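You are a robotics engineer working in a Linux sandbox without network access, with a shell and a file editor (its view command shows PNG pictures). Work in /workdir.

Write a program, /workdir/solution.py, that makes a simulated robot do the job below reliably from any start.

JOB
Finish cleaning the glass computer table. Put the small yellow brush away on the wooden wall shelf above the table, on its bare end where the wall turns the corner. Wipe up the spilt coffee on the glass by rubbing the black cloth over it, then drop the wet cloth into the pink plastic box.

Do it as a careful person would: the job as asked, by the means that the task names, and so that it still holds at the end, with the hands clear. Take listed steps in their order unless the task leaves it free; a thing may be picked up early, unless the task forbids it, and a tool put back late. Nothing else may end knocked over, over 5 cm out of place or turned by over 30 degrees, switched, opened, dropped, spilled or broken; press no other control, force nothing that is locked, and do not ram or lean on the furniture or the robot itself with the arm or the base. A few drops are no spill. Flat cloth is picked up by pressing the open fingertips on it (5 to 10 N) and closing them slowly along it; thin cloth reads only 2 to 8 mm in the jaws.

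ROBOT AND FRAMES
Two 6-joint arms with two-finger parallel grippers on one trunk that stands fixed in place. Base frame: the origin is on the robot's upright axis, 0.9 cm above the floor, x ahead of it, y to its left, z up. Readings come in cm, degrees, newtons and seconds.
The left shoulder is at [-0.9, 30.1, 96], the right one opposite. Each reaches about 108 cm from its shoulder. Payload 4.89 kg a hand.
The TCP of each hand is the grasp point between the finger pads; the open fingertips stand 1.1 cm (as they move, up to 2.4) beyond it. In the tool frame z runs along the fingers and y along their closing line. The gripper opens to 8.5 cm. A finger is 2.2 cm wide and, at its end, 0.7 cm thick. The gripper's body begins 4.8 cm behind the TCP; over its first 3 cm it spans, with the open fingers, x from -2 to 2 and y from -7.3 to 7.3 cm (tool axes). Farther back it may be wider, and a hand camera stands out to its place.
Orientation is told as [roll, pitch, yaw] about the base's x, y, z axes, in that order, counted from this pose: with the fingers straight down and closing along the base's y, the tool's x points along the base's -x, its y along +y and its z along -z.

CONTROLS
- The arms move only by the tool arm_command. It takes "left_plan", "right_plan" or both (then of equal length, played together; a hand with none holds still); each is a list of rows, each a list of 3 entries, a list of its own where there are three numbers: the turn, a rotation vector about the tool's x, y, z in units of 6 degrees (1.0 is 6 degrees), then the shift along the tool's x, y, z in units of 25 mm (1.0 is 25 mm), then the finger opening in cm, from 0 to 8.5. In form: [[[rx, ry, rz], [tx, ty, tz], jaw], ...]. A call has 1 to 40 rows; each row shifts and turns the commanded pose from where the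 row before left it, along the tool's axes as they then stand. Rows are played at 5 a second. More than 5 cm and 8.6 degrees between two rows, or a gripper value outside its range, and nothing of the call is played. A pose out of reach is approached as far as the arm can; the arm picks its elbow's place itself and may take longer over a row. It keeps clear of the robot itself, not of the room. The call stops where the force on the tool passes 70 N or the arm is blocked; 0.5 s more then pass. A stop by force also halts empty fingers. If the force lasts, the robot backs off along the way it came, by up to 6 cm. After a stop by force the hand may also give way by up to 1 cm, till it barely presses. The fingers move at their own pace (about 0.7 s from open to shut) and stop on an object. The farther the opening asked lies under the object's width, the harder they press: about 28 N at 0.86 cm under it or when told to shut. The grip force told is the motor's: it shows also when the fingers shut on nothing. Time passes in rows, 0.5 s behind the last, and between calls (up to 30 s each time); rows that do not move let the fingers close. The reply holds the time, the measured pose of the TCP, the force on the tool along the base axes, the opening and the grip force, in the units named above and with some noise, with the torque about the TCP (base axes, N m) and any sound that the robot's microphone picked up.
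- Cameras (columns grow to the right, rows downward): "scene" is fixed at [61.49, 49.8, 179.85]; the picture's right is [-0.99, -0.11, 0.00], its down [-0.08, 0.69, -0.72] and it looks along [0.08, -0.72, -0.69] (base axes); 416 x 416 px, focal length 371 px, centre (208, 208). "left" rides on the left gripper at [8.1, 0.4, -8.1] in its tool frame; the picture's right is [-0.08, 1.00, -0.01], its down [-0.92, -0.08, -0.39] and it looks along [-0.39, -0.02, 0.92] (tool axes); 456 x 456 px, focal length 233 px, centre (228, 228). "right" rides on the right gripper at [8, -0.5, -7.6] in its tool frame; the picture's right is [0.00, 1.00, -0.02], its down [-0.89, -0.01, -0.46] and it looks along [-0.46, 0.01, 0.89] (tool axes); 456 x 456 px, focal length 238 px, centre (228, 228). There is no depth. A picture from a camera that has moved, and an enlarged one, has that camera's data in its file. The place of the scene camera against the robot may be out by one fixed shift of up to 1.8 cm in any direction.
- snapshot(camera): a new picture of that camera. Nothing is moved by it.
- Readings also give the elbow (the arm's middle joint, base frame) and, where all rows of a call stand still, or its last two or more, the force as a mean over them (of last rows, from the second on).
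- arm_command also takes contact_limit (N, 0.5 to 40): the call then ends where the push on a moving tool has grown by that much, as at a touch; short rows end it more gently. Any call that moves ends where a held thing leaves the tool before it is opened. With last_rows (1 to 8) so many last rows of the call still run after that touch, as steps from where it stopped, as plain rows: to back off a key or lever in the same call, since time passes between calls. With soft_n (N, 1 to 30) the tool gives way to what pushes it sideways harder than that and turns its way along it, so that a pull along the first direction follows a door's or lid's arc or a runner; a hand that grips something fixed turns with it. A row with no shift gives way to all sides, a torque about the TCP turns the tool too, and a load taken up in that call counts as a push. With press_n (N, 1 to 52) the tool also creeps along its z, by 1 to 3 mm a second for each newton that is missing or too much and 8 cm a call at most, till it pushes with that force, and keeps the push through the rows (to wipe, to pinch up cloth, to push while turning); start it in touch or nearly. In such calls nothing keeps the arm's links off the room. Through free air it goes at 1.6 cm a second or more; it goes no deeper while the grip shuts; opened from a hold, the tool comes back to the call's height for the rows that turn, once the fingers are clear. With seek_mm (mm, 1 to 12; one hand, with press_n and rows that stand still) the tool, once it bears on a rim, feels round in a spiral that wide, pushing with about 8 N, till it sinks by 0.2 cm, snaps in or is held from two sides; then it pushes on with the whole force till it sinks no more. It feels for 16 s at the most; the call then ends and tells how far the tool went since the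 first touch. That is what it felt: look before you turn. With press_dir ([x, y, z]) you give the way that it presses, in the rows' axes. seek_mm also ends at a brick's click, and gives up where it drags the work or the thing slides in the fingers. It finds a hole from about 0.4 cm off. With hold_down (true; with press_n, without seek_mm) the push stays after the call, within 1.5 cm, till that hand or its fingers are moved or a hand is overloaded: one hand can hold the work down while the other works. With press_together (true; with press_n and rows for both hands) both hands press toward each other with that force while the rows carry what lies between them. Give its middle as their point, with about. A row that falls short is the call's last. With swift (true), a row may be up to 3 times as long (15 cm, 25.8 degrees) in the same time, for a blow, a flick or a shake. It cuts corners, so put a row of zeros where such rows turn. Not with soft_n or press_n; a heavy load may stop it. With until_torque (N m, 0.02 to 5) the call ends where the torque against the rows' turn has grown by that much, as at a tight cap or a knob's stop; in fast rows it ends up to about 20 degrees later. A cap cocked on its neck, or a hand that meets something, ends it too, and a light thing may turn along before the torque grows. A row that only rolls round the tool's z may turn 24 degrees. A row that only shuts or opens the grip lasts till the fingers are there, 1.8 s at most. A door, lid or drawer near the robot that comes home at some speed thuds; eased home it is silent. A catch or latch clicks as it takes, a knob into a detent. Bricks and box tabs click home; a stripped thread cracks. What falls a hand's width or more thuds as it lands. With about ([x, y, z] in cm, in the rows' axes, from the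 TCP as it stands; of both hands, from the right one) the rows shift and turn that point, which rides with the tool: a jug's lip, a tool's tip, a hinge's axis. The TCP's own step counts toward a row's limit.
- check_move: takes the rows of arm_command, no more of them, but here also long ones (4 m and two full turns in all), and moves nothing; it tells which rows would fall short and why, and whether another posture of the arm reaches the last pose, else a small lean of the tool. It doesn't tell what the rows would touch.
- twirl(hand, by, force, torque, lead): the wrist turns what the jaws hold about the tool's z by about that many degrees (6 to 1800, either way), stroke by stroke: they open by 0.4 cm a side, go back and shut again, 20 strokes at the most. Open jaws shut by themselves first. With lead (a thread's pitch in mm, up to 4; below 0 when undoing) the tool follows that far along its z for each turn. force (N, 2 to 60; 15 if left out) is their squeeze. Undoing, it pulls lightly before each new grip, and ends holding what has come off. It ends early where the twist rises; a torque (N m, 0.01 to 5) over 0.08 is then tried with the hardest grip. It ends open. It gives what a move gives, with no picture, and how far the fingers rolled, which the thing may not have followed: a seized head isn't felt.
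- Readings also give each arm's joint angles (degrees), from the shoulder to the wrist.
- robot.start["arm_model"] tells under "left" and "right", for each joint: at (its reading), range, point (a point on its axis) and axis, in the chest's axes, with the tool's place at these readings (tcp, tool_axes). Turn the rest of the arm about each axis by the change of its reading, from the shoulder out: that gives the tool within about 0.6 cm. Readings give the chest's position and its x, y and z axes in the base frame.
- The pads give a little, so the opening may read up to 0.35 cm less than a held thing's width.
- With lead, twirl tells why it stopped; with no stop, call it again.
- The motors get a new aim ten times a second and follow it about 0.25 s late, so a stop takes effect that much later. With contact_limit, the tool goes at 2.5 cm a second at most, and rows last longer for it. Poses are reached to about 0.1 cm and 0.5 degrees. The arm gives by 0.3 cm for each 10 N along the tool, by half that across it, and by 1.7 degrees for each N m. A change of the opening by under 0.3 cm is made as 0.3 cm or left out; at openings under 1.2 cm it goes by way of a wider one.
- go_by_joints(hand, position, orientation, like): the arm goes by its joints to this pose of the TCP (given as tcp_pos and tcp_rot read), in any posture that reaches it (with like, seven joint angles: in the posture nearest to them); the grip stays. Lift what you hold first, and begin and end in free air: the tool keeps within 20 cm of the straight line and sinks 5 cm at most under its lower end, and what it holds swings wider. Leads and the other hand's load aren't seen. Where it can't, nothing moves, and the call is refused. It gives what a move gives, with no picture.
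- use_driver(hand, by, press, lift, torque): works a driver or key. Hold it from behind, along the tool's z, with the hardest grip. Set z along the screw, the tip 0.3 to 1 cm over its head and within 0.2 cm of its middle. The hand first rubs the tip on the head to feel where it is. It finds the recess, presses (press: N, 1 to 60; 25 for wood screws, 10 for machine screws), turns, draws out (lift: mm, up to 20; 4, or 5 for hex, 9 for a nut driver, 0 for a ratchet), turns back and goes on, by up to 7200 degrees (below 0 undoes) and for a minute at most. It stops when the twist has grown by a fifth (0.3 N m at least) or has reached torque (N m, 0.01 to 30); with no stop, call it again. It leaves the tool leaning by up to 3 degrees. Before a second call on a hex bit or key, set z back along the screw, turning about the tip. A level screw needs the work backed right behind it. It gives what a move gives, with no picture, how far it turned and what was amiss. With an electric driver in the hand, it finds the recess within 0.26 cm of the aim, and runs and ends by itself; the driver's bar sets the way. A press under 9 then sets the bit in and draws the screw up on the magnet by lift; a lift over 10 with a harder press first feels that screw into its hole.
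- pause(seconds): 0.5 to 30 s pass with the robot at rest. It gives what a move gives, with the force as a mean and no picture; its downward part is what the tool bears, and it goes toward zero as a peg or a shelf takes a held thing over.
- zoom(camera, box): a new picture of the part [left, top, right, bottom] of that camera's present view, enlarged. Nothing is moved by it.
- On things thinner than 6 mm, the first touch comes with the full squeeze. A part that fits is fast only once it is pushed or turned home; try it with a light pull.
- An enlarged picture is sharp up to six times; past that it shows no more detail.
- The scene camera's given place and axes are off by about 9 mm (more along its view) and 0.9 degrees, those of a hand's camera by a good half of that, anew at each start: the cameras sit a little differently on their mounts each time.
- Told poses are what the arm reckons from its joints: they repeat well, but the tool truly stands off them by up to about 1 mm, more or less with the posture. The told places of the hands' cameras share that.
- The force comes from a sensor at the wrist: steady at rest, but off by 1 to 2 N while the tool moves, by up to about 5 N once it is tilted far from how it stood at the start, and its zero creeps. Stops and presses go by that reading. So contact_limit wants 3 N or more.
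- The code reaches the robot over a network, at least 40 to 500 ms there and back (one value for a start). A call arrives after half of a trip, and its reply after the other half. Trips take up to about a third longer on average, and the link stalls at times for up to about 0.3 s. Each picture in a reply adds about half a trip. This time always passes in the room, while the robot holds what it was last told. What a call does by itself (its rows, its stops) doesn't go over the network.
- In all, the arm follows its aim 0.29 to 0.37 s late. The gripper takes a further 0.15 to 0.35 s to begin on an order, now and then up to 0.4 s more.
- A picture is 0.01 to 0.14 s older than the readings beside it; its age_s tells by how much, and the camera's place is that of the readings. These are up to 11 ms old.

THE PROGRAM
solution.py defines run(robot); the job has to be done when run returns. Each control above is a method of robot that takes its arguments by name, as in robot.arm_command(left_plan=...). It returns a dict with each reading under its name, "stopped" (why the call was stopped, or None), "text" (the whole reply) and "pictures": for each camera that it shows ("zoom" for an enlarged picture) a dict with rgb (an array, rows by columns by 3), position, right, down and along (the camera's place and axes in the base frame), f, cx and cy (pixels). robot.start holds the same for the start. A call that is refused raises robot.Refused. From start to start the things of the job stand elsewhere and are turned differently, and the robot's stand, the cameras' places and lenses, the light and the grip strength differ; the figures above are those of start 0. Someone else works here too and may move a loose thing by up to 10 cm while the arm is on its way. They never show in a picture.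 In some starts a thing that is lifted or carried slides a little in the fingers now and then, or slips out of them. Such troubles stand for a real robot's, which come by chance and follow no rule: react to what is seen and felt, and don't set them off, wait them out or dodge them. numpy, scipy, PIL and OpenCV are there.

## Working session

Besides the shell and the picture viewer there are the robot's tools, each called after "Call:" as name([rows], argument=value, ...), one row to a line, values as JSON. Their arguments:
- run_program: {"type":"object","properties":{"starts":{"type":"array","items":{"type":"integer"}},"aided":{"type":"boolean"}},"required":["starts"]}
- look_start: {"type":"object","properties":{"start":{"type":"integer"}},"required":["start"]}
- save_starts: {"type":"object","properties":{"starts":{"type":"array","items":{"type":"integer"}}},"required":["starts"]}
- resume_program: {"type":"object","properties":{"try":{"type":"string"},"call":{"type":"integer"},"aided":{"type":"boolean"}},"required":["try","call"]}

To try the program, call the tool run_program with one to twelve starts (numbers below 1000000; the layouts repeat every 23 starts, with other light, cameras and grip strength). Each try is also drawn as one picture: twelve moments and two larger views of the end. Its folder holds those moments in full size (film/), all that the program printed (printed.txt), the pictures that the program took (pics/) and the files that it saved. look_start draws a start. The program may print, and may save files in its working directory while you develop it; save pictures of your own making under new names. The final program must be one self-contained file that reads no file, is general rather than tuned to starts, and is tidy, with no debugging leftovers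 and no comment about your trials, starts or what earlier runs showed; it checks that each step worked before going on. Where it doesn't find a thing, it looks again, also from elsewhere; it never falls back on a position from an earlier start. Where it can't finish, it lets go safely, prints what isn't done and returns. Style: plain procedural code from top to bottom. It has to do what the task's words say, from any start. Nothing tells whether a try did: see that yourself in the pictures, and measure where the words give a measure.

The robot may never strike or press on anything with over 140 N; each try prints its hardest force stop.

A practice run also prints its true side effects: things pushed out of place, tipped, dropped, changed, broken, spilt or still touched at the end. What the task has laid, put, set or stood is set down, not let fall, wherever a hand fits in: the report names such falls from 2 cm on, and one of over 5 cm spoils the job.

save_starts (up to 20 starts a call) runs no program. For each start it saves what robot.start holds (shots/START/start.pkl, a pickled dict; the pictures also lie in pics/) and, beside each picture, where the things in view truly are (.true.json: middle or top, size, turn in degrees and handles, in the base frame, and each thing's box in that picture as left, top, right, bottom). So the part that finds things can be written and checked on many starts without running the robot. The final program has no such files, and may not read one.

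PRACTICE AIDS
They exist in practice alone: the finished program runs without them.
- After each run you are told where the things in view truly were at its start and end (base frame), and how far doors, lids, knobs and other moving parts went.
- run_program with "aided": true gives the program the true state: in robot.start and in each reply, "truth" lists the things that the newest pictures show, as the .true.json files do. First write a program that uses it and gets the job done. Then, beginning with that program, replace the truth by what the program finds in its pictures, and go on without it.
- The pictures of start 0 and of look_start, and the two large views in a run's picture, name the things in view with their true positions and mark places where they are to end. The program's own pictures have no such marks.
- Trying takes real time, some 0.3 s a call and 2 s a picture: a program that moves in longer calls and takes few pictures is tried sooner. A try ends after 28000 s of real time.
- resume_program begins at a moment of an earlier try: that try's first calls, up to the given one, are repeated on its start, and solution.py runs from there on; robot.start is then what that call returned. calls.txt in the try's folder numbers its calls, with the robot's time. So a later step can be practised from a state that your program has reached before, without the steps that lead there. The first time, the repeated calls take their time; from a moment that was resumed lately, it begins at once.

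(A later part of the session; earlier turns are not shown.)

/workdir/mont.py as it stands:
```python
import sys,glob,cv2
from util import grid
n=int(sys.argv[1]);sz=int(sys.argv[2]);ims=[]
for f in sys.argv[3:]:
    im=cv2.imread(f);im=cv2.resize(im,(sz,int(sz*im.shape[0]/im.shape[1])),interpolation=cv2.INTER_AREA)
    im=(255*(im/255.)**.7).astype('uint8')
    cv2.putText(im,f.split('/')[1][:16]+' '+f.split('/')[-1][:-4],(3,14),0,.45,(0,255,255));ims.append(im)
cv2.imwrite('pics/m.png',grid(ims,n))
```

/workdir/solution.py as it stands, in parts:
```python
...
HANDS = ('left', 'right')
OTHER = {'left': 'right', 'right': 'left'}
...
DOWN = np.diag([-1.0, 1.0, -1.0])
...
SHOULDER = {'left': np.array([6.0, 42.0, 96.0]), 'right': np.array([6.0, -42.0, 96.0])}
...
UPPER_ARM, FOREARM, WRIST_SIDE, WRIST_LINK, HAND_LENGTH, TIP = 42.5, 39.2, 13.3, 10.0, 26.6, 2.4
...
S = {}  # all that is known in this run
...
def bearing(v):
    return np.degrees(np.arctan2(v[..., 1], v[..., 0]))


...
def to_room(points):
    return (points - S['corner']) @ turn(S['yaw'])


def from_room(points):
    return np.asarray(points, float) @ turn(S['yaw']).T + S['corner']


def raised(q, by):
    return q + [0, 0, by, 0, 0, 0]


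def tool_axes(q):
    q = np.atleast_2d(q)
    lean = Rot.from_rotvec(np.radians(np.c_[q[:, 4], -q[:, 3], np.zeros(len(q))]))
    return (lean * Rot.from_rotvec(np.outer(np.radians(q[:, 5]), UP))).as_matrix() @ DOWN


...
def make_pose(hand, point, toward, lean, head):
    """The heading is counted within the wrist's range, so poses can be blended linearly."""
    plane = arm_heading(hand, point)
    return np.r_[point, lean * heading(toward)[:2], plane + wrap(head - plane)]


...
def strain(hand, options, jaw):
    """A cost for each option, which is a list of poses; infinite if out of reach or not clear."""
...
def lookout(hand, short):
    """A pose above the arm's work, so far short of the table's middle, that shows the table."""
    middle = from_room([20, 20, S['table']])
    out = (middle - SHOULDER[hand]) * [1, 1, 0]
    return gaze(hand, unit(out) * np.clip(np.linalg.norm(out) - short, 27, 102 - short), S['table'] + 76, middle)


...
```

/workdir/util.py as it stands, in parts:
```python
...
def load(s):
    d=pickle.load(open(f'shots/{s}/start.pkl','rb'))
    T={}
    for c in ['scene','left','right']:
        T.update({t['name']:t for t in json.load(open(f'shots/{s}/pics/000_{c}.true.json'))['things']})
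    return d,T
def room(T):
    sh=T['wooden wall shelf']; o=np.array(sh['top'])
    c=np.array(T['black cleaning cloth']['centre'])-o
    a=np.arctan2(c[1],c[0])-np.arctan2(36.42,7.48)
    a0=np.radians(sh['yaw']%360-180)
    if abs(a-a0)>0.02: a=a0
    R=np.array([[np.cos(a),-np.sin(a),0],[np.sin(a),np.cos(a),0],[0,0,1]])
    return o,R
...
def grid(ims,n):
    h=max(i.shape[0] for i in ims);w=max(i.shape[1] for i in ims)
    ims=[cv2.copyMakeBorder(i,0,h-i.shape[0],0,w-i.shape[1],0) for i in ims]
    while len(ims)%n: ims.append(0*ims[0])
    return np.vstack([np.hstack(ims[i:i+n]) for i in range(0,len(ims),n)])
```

```bash
cd /workdir && grep -E "rub|left|holds|pinch" runs/013_start114/printed.txt | cut -c1-200 | tail -32; ls runs/013_start114/pics | grep png | tr '\n' ' '
```

```text
67 rub left 1.61 [18.6, 7.8, 74.5] [12.1, -8.9, -36.4] [3.4, 7.3, 0.0, 0.0, 0.0, 0.0]
93 pinch [82.8, 3.4, 74.8, 24.7, -5.2, -11.4] 0.2 [-1.2, 1.5, 5.5]
95 holds [-2.0, -1.5, -1.1] 0.2
129 rubbed None 0.47 [-1.5, -2.1, 9.5] 1.1
131 holds [-2.0, -1.6, -0.3] 0.2
131 left 70.81 [19.8, 5.6, 74.2] [18.1, 25.2, 87.8]
131 rub left 2.18 [19.9, 5.5, 74.5] [16.0, -12.0, -36.8] [3.9, 8.5, 0.0, 0.0, 0.0, 0.0]
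166 rubbed None 0.57 [-2.1, -1.1, 8.0] 0.6
168 holds [-2.0, -1.5, -0.3] 0.2
168 left 56.0 [21.3, 5.0, 74.2] [18.0, 25.1, 87.9]
168 rub left 3.73 [21.3, 4.9, 74.5] [20.1, -14.9, -36.7] [3.9, 8.4, 0.0, 0.0, 0.0, 0.0]
204 rubbed None 0.6 [-2.8, -1.2, 9.6] 1.1
206 holds [-1.8, -1.4, -0.0] 0.2
206 left 34.75 [22.5, 3.5, 74.2] [18.1, 25.1, 87.9]
206 rub left 5.02 [22.4, 3.6, 74.5] [28.0, -21.0, -36.9] [-0.7, 8.0, 0.0, -0.0, 0.0, 0.0]
241 rubbed None 0.85 [-1.6, -1.4, 9.9] 1.1
244 holds [-1.8, -1.3, -0.0] 0.2
244 left 30.69 [23.3, 4.3, 74.2] [17.9, 25.1, 87.9]
244 rub left 5.21 [23.3, 4.5, 74.5] [28.3, -20.7, 8.8] [-0.7, 8.0, 0.0, -0.0, 0.0, 0.0]
280 rubbed None 0.84 [-0.8, -0.7, 9.8] 1.2
283 holds [-2.2, -1.7, -0.1] 0.2
283 left 15.69 [24.2, 5.0, 74.2] [18.1, 25.1, 87.9]
283 rub left 5.64 [24.0, 5.2, 74.5] [32.5, -23.3, 9.4] [-0.7, 8.0, 0.0, -0.0, 0.0, 0.0]
318 rubbed None 0.95 [-0.6, -1.6, 7.4] 0.8
321 holds [-2.4, -1.8, -0.2] 0.2
321 left 7.5 [25.4, 5.3, 74.2] [18.0, 25.2, 87.8]
321 rub left 7.65 [25.4, 5.6, 74.5] [32.8, -22.9, 10.1] [-0.7, 8.0, 0.0, -0.0, 0.0, 0.0]
356 rubbed None 0.88 [-1.8, -1.9, 7.7] -0.2
359 holds [-2.3, -2.0, -1.2] 0.2
359 left 0.0 None [18.1, 25.1, 88.0]
359 holds [-2.3, -1.9, -0.8] 0.2
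364 box left [101.3, 24.6, 74.2, 6.6, 18.6, 10.8, 9.5] 0.46
000_left.png 000_right.png 000_scene.png 002_right.png 003_left.png 005_left.png 006_zoom.png 007_right.png 008_zoom.png 009_left.png 011_zoom.png 014_left.png 027_left.png 028_zoom.png 031_right.png 045_right.png 046_zoom.png 048_left.png 049_zoom.png 050_right.png 051_zoom.png 052_left.png 054_zoom.png 056_left.png 063_left.png 076_left.png 077_right.png 078_zoom.png 090_left.png 091_right.png 092_zoom.png 102_left.png 103_right.png 104_zoom.png 115_left.png 116_right.png 117_zoom.png 128_left.png 129_right.png 130_zoom.png 140_left.png 141_right.png 142_zoom.png 151_left.png 152_right.png 153_zoom.png 155_left.png 157_scene.png 158_zoom.png 159_left.png 160_right.png 161_zoom.png 163_scene.png 164_zoom.png 167_left.png 169_scene.png 170_zoom.png 
```

```bash
cd /workdir && P=runs/013_start114/pics; python3 mont.py 4 400 $P/051_zoom.png $P/078_zoom.png $P/092_zoom.png $P/104_zoom.png $P/117_zoom.png $P/130_zoom.png $P/142_zoom.png $P/153_zoom.png
```

```text
(no output)
```

View /workdir/pics/m.png

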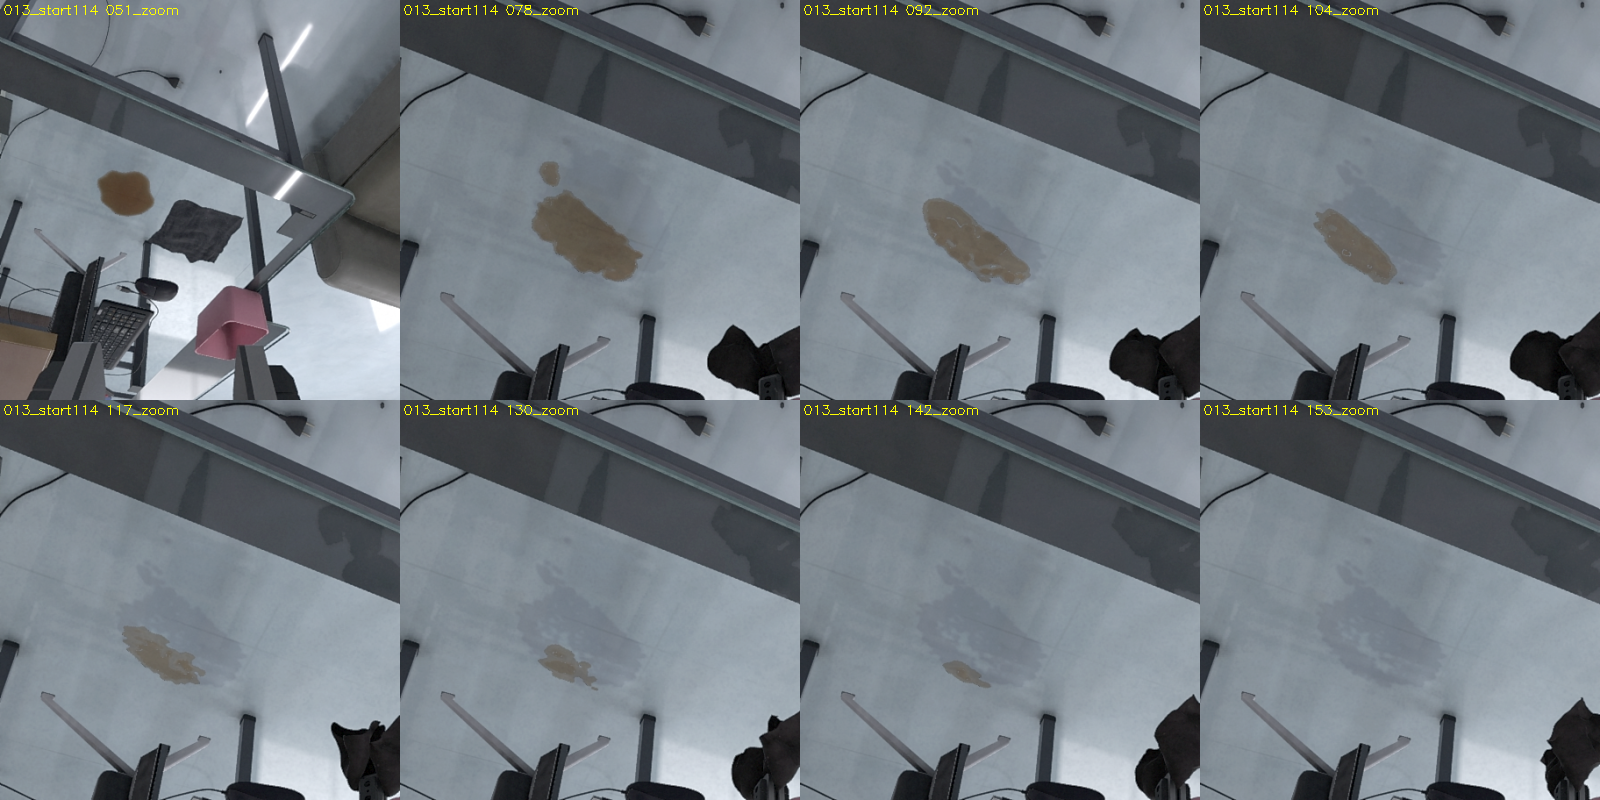

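```bash
cd /workdir && ls runs | head -40 | tr '\n' ' '; echo; ls runs/010_start3/pics | grep png | tr '\n' ' '; echo; tail -45 runs/010_start3/solution.py; cut -c1-160 runs/010_start3/printed.txt | tail -30
```

```text
003_start0 004_start0 005_start1 005_start13 005_start18 005_start3 006_start1 006_start13 006_start18 006_start3 007_start1 007_start12 007_start13 007_start18 007_start3 007_start8 008_start1 008_start12 008_start13 008_start18 008_start3 008_start8 009_start1 009_start12 009_start13 009_start18 009_start3 009_start8 010_start1 010_start12 010_start13 010_start19 010_start3 010_start8 011_start46 011_start48 011_start50 011_start51 011_start53 011_start59 
000_left.png 000_right.png 000_scene.png 002_right.png 003_zoom.png 021_zoom.png 034_zoom.png 039_zoom.png 045_zoom.png 050_zoom.png 055_zoom.png 
    c=np.array(T['black cleaning cloth']['centre'])
    sh=T['wooden wall shelf'];yaw=sh['yaw']%360-180
    o=np.array(sh['top']);M=Rot.from_euler('z',yaw,degrees=True).as_matrix()
    mode={4:'lay',2:'herd',5:'herdfast',3:'wring',0:'buff',-3:'hard'}[round(yaw)];print(mode)
    pud=o+M@[4.5,20.5,-41.1]
    move('right',[(pud+M@[-30,0,48],tool(yaw,0))],8.5)
    P=resid(pud,M);pud=P.mean(0)
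    R=tool(-40,26);jaw=5;off=-2.4*R[:,2]*[1,1,0]
    move(h,[(c+UP*25,R),(c+off+UP*3.4,R)],jaw)
    def pinch(g):
        move(h,[(g-UP*1,R)],jaw,step=.3,contact_limit=4)
        call('arm_command',left_plan=[[Z,Z,jaw]]*2+[[Z,Z,j] for j in (jaw-1,2.5,0)],press_n=6);rep('close',h,S['now'])
    pinch(c+off)
    off[2]=pose(h)[0][2]-pud[2];log=[]
    def strokes(P,ang,lift,step,force,most,over=9):
        d=M@[np.cos(np.radians(ang)),np.sin(np.radians(ang)),0];n=np.cross(d,UP);Q=P;lanes=[]
        while len(Q)>2 and len(lanes)<most:
            t=(Q-pud)@n;D=abs(t[:,None]-t[None])<1.5;i=D.sum(1).argmax();q=(Q[D[i]]-pud)@d
            lanes.append((t[D[i]].mean(),q.min()-2.5,q.max()+over));Q=Q[~D[i]]
        for t,a,b in sorted(lanes)[::-1]:
            A,B=[pud+off+M@np.clip(M.T@(t*n+e*d),[-11,-10,0],[6,26,0]) for e in (a,b)]
            p=pose(h)[0];p[2]=A[2]+lift
            move(h,[(p,R),(A+UP*lift,R),(A+UP*.05,R)],0);move(h,[(A,R)]*(3 if force>10 else 0)+[(B,R)],0,step=step,press_n=force)
    ang=90
    for k in range(20):
        mid=P.mean(0)
        if k<3: strokes(P,90,3,2.5,6,4)
        elif mode in('herd','herdfast'):
            y=(mid-pud)@M[:,1]
            if y>14: ang=-100
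            strokes(P,ang,7,1.6 if mode=='herd' else 4.8,6,3)
        elif mode=='hard': strokes(P,90,7,1.6,30,3)
        elif mode=='buff':
            move(h,[(mid+off+UP*8,R),(mid+off,R)],0)
            move(h,[(mid+off+M@[3*np.sin(i*.5),8.5*(-1)**i,0],R) for i in range(28)],0,step=4.7,press_n=8)
        elif mode=='lay':
            move(h,[(mid+off+UP*8,R),(mid+off+UP*.5,R)],0);move(h,[pose(h)]*3,5);move(h,[(mid+off+UP*3,R)],5)
            call('pause',seconds=25);zr(pud);pinch(mid+off*[1,1,0])
        elif mode=='wring':
            g=pud+M@[4-4*(k-3),20,0]
            move(h,[(g+off+UP*8,R),(g+off,R)],0);move(h,[pose(h)]*30,0,press_n=[6,20,45][k-3])
        move(h,[(pose(h)[0]+UP*9,R),(c+UP*20+M@[0,14,0],R)],0)
        P=resid(pud,M);log.append((round(S['now']['clock']),round(len(P)/16,1)))
        if len(P)<4 or S['now']['clock']>210 or (mode=='wring' and k==5) or (mode=='lay' and k==4): break
    print(log)
wring
close 15.9 [76.9, 0.55, 77.83] [0.2, -26.1, -40.2] F [-1.3, 0.9, 6.3] w 0.22 66.9 None []
[(36, 82.4), (59, 15.9), (67, 10.2), (78, 10.2), (88, 10.2), (99, 10.2)]
```

```bash
cd /workdir && for d in runs/010_* runs/009_*; do echo $d $(head -1 $d/printed.txt | cut -c1-60) $(tail -1 $d/printed.txt | cut -c1-260); done; grep -n "mode" runs/009_start1/solution.py | cut -c1-220 | head
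```

```text
runs/010_start1 herdfast [(33, 77.6), (57, 51.8), (75, 27.6), (91, 25.4), (103, 29.3), (118, 31.4), (134, 28.3), (150, 20.4), (166, 15.6), (180, 11.7), (195, 10.2), (205, 7.4), (216, 5.0)]
runs/010_start12 hard [(33, 64.9), (57, 26.7), (74, 26.7), (96, 35.1), (118, 33.5), (141, 30.3), (164, 15.6), (179, 13.6), (193, 8.4), (201, 5.8), (209, 1.4), (217, 0.5)]
runs/010_start13 herd [(39, 69.7), (63, 26.3), (78, 8.4), (91, 22.2), (111, 30.1), (131, 29.7), (150, 25.3), (170, 16.9), (189, 10.2), (207, 5.6), (220, 1.3)]
runs/010_start19 lay [(45, 72.6), (70, 39.8), (90, 29.1), (133, 18.6), (185, 18.6)]
runs/010_start3 wring [(36, 82.4), (59, 15.9), (67, 10.2), (78, 10.2), (88, 10.2), (99, 10.2)]
runs/010_start8 buff [(45, 28.4), (68, 22.2), (86, 17.9), (116, 16.6), (146, 0.8), (177, 0.0)]
runs/009_start1 hover [(49, 81.1), (82, 22.9), (107, 35.3), (133, 27.6), (156, 8.6)]
runs/009_start12 fast [(36, 54.6), (53, 11.3), (68, 25.1), (83, 29.6), (101, 30.5), (116, 31.0), (135, 27.6), (152, 27.5)]
runs/009_start13 base [(56, 76.0), (89, 35.5), (118, 35.1), (141, 25.4), (163, 14.0)]
runs/009_start18 both [(45, 41.9), (71, 47.0), (99, 32.1), (126, 24.5), (150, 18.4)]
runs/009_start3 big [(47, 120.1), (82, 61.3), (103, 6.9), (118, 2.6), (126, 1.2), (135, 0.3), (140, 0.6), (146, 0.8), (151, 0.2)]
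runs/009_start8 edge [(55, 108.5), (95, 43.4), (129, 19.9), (156, 2.7)]
62:    mode={7:'both',2:'base',5:'hover',3:'big',0:'edge',-3:'fast'}[round(yaw)];print(mode)
66:    R=tool(-40,24);jaw=6 if mode=='big' else 3.5;off=-2.4*R[:,2]*[1,1,0]
67:    g=c+M@[0,4,0]*(mode=='edge')
72:    lift={'big':7,'edge':10}.get(mode,3);log=[];d=M[:,1];n=M[:,0]
80:            if mode=='both':
85:            if mode=='hover':
88:                move(h,[(p,R),(A+UP*lift,R),(A+UP*.05,R)],0);move(h,[(B,R)],0,step=2.5 if mode=='fast' else 1,press_n=6)
```

```bash
cd /workdir && grep -E "rub|left|pinch" runs/013_start120/printed.txt | cut -c1-200 | tail -22; P=runs/013_start120/pics; ls $P | grep zoom.png | tr '\n' ' '; ls runs/013_start120/film
```

```text
7 box left [78.1, -71.4, 76.4, 308.0, 18.8, 11.6, 10.6] 0.12
7 plan [57.7, -50.9, 76.4, 87.8] [(inf, 'left'), (0.8, 'right')]
39 box left [78.8, -72.3, 75.4, 307.8, 18.8, 11.6, 10.6] 0.13
39 rub right 12.93 [19.3, 6.9, 75.7] [-15.5, -25.7, -121.2] [7.5, -2.7, 0.0, 0.0, -0.0, 0.0]
39 rub right 12.93 [19.3, 6.9, 75.7] [-15.5, -25.7, -121.2] [7.5, -2.7, 0.0, 0.0, -0.0, 0.0]
54 pinch [50.8, -67.4, 75.8, 7.1, -24.2, -74.4] 0.2 [-1.7, -0.2, 7.5]
90 rubbed None 0.58 [-1.8, -0.4, 10.0] 1.0
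93 left 66.5 [20.2, 4.0, 75.4] [18.3, 30.1, 89.2]
93 rub right 16.32 [19.5, 4.1, 75.7] [29.9, -2.6, -5.0] [4.6, 3.9, 0.0, 6.9, 5.8, 0.0]
124 rubbed None 0.87 [-3.0, -0.2, 1.2] -1.1
127 left 47.38 [24.1, 5.6, 75.4] [18.2, 29.9, 89.4]
127 rub right 15.66 [24.2, 5.9, 75.7] [-37.2, -33.4, -93.1] [7.5, -2.7, 0.0, 0.0, -0.0, 0.0]
164 rubbed None 1.02 [0.6, -1.1, 8.4] 1.7
168 left 34.25 [24.1, 3.5, 75.4] [18.3, 30.0, 89.2]
173 box left [78.8, -72.2, 75.4, 307.8, 18.8, 11.5, 10.6] 0.14
007_zoom.png 009_zoom.png 011_zoom.png 028_zoom.png 032_zoom.png 034_zoom.png 036_zoom.png 060_zoom.png 074_zoom.png 088_zoom.png 092_zoom.png 095_zoom.png 098_zoom.png 104_zoom.png 00_0s.png
01_12s.png
02_33s.png
03_46s.png
04_59s.png
05_76s.png
06_100s.png
07_118s.png
08_134s.png
09_157s.png
10_176s.png
11_184s.png
```

```bash
cd /workdir && P=runs/013_start120/pics; F=runs/013_start120/film; python3 mont.py 4 400 $P/034_zoom.png $P/060_zoom.png $P/074_zoom.png $P/088_zoom.png $F/05_76s.png $F/07_118s.png $F/09_157s.png $P/104_zoom.png
```

```text
(no output)
```

View /workdir/pics/m.png

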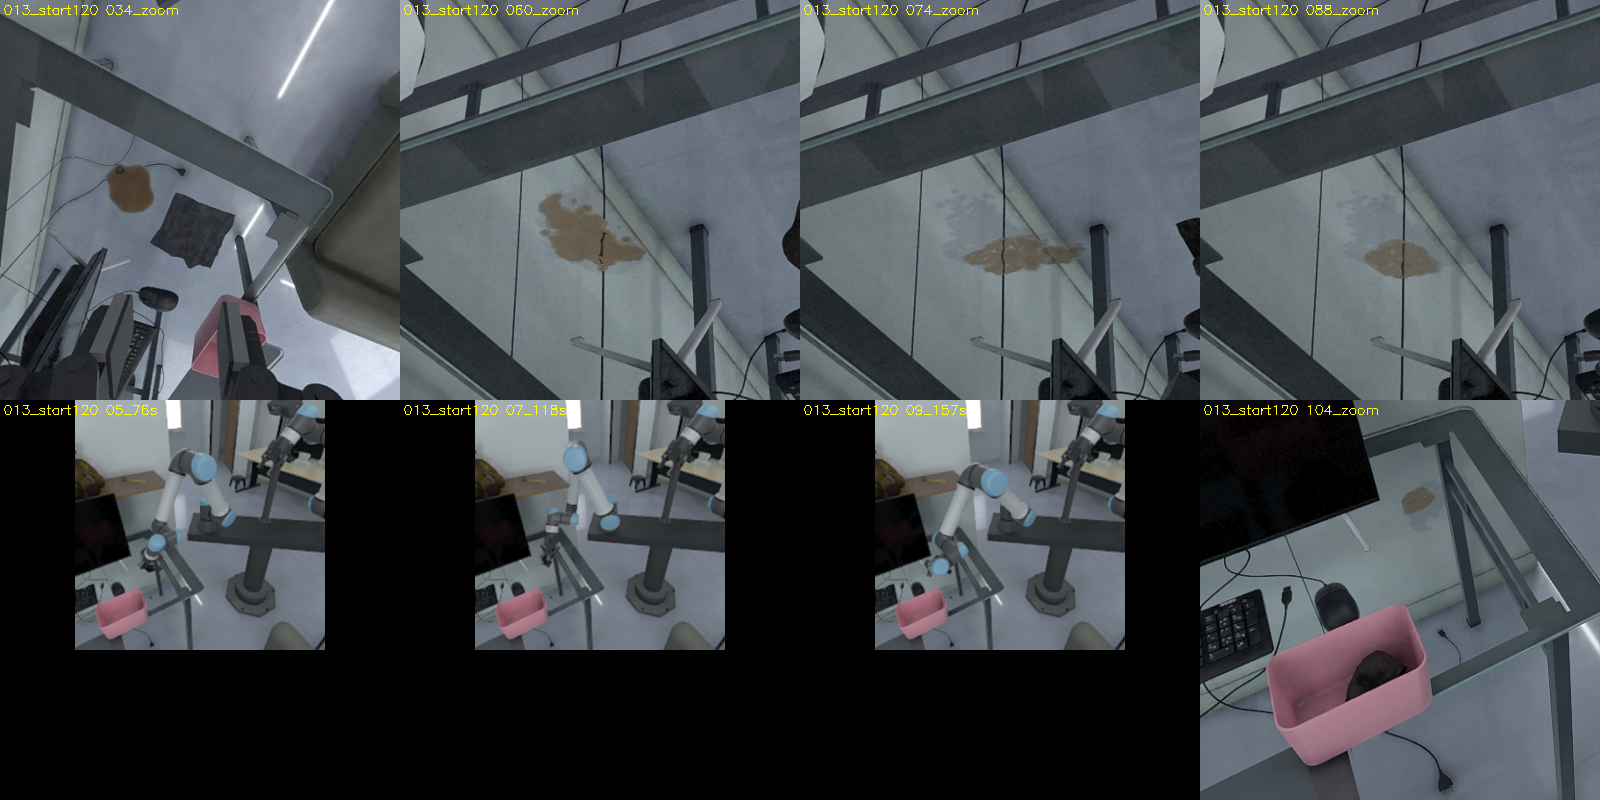

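```bash
cd /workdir && cat > t15.py <<'E'
import sys
from util import load,room
import numpy as np
exec(open('solution.py').read())
for s in [int(a) for a in sys.argv[2:]]:
    d,T=load(s);o,R=room(T);b=T['pink plastic box'];t=o[2]-41.1
    S.clear();S.update(now=dict(d),lens={h:np.array([8,0,-10.5]) for h in HANDS},yaw=bearing(R[:,0]),corner=(o+R@[-15,13,0])*[1,1,0],shelf=o[2],table=t,depth=27.5,box=np.r_[b['centre'][:2],t,b['yaw']+90,b['size'][1],b['size'][0],b['size'][2]])
    g=grid();S['spill']=g[np.linalg.norm(g-(o+R@[4.5,20.5,-41.1]),axis=-1)<5]
    for h in HANDS:
        q=lookout(h,55);A=tool_axes(q)[0];S['now'][h+'_tcp_pos']=q[:3]-TIP*A[:,2];S['now'][h+'_tcp_rot']=Rot.from_matrix(A@DOWN).as_euler('xyz',degrees=True)
    hand=sys.argv[1]
    print(s,hand,'shoulder',to_room(SHOULDER[hand]).round(),'other',to_room(SHOULDER[OTHER[hand]]).round())
    for x in range(28,11,-3):
        row=[]
        for y in range(-6,22,3):
            m=from_room([x,y,t+.3]);ahead=bearing(m-SHOULDER[hand])
            par=list(itertools.product(range(-90,61,15),range(15,56,5),(0,45,-45,90,-90)))
            qs=[make_pose(hand,m,ahead+a,l,ahead+a+r) for a,l,r in par]
            c=strain(hand,[[q,raised(q,4)] for q in qs],0);i=np.argmin(c)
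            row.append('%4.1f(%3d,%2d)'%(c[i],*par[i][:2]) if np.isfinite(c[i]) else '     --     ')
        print(x,' '.join(row))
E
python3 t15.py right 5 7 14; python3 t15.py left 22 4
```

```text
5 right shoulder [-25.   4.  96.] other [-91.  56.  96.]
28 10.2( 45,40) 11.0( 30,40) 12.9( 45,45) 12.6(-60,45) 11.2(-60,40)  9.3(-60,30)  4.5(-75,25)  1.8(-75,25)  1.0(-90,15)  0.6(-60,15)
25  4.7( 45,35)  5.4( 30,35)  6.5( 45,40)  8.4( 45,45)  6.3(-90,40)  4.1(-90,35)  2.6(-90,30)  1.7(-90,25)  1.0(-90,15)  0.6(-60,15)
22  2.3( 30,30)  2.4( 30,30)  2.8( 30,30)  3.6( 30,30)  5.0( 30,35)  3.8(-90,35)  2.5(-90,30)  1.7(-90,25)  1.1(-90,15)  0.6(-60,15)
19  1.9( 30,25)  1.9( 30,25)  2.0( 30,25)  2.0( 45,25)  2.2( 30,25)  3.2( 30,25)  2.6(-90,30)  1.8(-90,25)  1.1(-90,15)  0.6(-60,15)
16  2.0( 60,25)  2.0( 60,25)  2.0( 60,25)  1.6(-15,15)  1.9(  0,15)  2.0( 15,15)  2.2( 30,20)  1.7(-75,25)  1.1(-90,15)  0.6(-60,15)
13  2.0( 60,25)  2.2(-60,15)  2.5(-60,15)  2.8( 60,20)  2.8( 60,20)  2.6( 60,25)  1.5( 45,15)  1.3(-60,20)  0.7(-60,15)  0.6(-60,15)
7 right shoulder [-51. -13.  96.] other [-59.  71.  96.]
28  9.2(  0,25)  9.2(  0,25)  9.3(  0,25)  9.4(-15,30)  9.4(-15,30)  9.4(-15,30)  6.4(-30,35)  4.7(-60,40)  3.5(-90,35)  2.4(-90,30)
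25  2.6(-15,30)  2.7(  0,30)  2.7(  0,30)  3.0(  0,30)  3.5(  0,30)  3.7( 15,35)  3.7(  0,35)  3.8(-15,35)  3.4(-75,35)  2.4(-90,30)
22  1.9(-15,25)  1.9(  0,25)  2.1(  0,25)  2.3(-15,30)  2.3(-15,30)  2.3(-15,30)  2.5(-15,30)  2.7(-15,30)  2.9(-90,30)  1.9(-90,25)
19  1.9(-15,25)  1.9(-15,25)  1.8(-30,25)  1.6(-15,25)  1.6(-15,25)  1.7(-15,25)  1.9(-15,25)  2.2(-15,25)  2.3(-15,30)  1.7(-90,25)
16  1.9(-45,25)  1.7(-45,25)  1.7(-45,25)  1.3(-30,20)  1.0(-15,20)  1.1(-15,20)  1.3(-15,20)  1.6(-15,20)  1.6(-15,25)  1.3(-90,20)
13  1.6(-60,25)  1.2(-60,20)  1.1(-45,20)  1.1(-30,15)  0.6(-15,15)  0.8(-15,15)  1.0(-15,20)  1.0(-15,20)  1.0(-15,20)  1.0(-60,20)
14 right shoulder [-50.  -8.  96.] other [-56.  76.  96.]
28  8.2(  0,25)  8.2(  0,25)  8.6(  0,30)  8.6(-15,30)  8.5(-15,30)  8.5(-15,30)  6.6(-15,35)  4.1(-90,35)  2.7(-90,30)  1.7(-90,25)
25  2.5(-15,30)  2.5(  0,30)  2.5(  0,30)  2.8(  0,30)  3.2(  0,30)  3.4( 15,35)  3.6(  0,35)  3.6(-90,35)  2.4(-90,30)  1.7(-90,25)
22  1.9(-15,25)  1.9(-15,25)  1.9(  0,25)  2.1(  0,25)  2.3(-15,30)  2.3(-15,30)  2.4(-15,30)  2.6(  0,30)  2.3(-60,30)  1.4(-90,20)
19  1.9(-15,25)  1.9(-30,25)  1.8(-15,25)  1.6(-15,20)  1.6(-15,25)  1.6(-15,25)  1.7(-15,25)  2.0(-15,25)  1.8(-90,25)  1.1(-90,20)
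16  1.8(-45,25)  1.6(-45,20)  1.5(-30,20)  1.2(-30,20)  1.0(-15,20)  1.0(-15,20)  1.1(-15,20)  1.3(-15,20)  1.6(-15,20)  1.0(-90,15)
13  1.6(-60,25)  1.1(-60,20)  1.1(-45,20)  0.9(-30,15)  0.6(-15,15)  0.6(-15,15)  0.7(-15,15)  1.0(-15,20)  1.0(-15,20)  0.6(-60,15)
22 left shoulder [-50.  68.  96.] other [-57. -15.  96.]
28      --      12.8(  0,45) 11.2(  0,35) 10.3(  0,30)  9.8( 30,30)  9.3( 30,25)  4.3(-15,20)  0.7(  0,15)  0.6(-30,15)  0.6( 60,15)
25  7.5(  0,45)  4.1(  0,35)  2.9( 15,30)  2.2( 15,25)  1.7( 15,20)  1.6( 15,15)  0.8( 15,15)  0.6(-30,15)  0.6(-30,15)  0.6( 15,15)
22  3.8(  0,35)  2.3(  0,30)  1.6( 15,25)  1.1( 15,20)  0.6( 15,15)  0.6( 15,15)  0.6( 15,15)  0.6(-75,15)  0.6( 60,15)  0.6( 15,15)
19  2.3(  0,30)  1.6(  0,25)  1.1(  0,20)  0.6( 15,15)  0.6(-30,15)  0.6(-30,15)  0.6(-75,15)  0.6(-30,15)  0.6(-75,15)  0.6(-75,15)
16  1.7(  0,25)  1.2(-30,20)  0.6(-30,15)  0.6( 15,15)  0.6( 15,15)  0.6( 15,15)  0.6(-30,15)  0.6(-75,15)  0.6(-75,15)  0.6(-30,15)
13  1.6(-30,25)  1.1(-30,20)  0.6(-30,15)  0.6(-30,15)  0.6(-75,15)  0.6( 60,15)  0.6( 60,15)  0.6( 15,15)  0.6(-75,15)  0.6(-75,15)
4 left shoulder [-48.  67.  96.] other [-57. -17.  96.]
28 12.2(  0,45) 10.5(  0,35)  9.4(  0,30)  8.9( 15,25)  8.4( 30,25)  8.2( 30,20)  3.9(-15,20)  0.7(-45,15)  0.6(-30,15)  0.6(-75,15)
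25  4.1(  0,35)  2.9( 15,30)  2.0( 15,25)  1.6( 15,20)  1.4( 15,20)  1.3( 30,15)  0.7( 15,15)  0.6(-30,15)  0.6( 15,15)  0.6(-75,15)
22  2.4(  0,30)  1.6(  0,25)  1.1(  0,20)  0.6( 15,15)  0.6( 15,15)  0.6(-30,15)  0.6( 15,15)  0.6(-30,15)  0.6(-75,15)  0.6( 60,15)
19  1.7(  0,25)  1.2(-15,20)  0.7(-30,15)  0.6( 15,15)  0.6(-30,15)  0.6(-75,15)  0.6( 15,15)  0.6(-75,15)  0.6(-30,15)  0.6(-75,15)
16  1.6(-30,25)  1.1(-30,20)  0.6(-30,15)  0.6(-30,15)  0.6(-75,15)  0.6(-30,15)  0.6(-75,15)  0.6(-75,15)  0.6(-30,15)  0.6(-30,15)
13  1.5(-30,20)  1.1(-30,20)  0.6(-30,15)  0.6(-75,15)  0.6(-30,15)  0.6(-30,15)  0.6(-75,15)  0.6(-30,15)  0.6(-30,15)  0.6( 15,15)
```

```bash
cd /workdir && ls runs/013_start120/pics | grep png | tail -12 | tr '\n' ' '; ls runs/013_start92/pics | grep png | tail -12 | tr '\n' ' '; f(){ ls runs/013_start$1/pics/*.png | tail -10 | sed -n '3p;5p;7p;8p'; }; python3 mont.py 4 360 $(f 114) $(f 92) $(f 120)
```

```text
088_zoom.png 089_right.png 091_scene.png 092_zoom.png 093_right.png 094_left.png 095_zoom.png 097_scene.png 098_zoom.png 101_right.png 103_scene.png 104_zoom.png 139_zoom.png 140_left.png 142_scene.png 143_zoom.png 144_left.png 145_right.png 146_zoom.png 148_scene.png 149_zoom.png 152_left.png 154_scene.png 155_zoom.png 
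```

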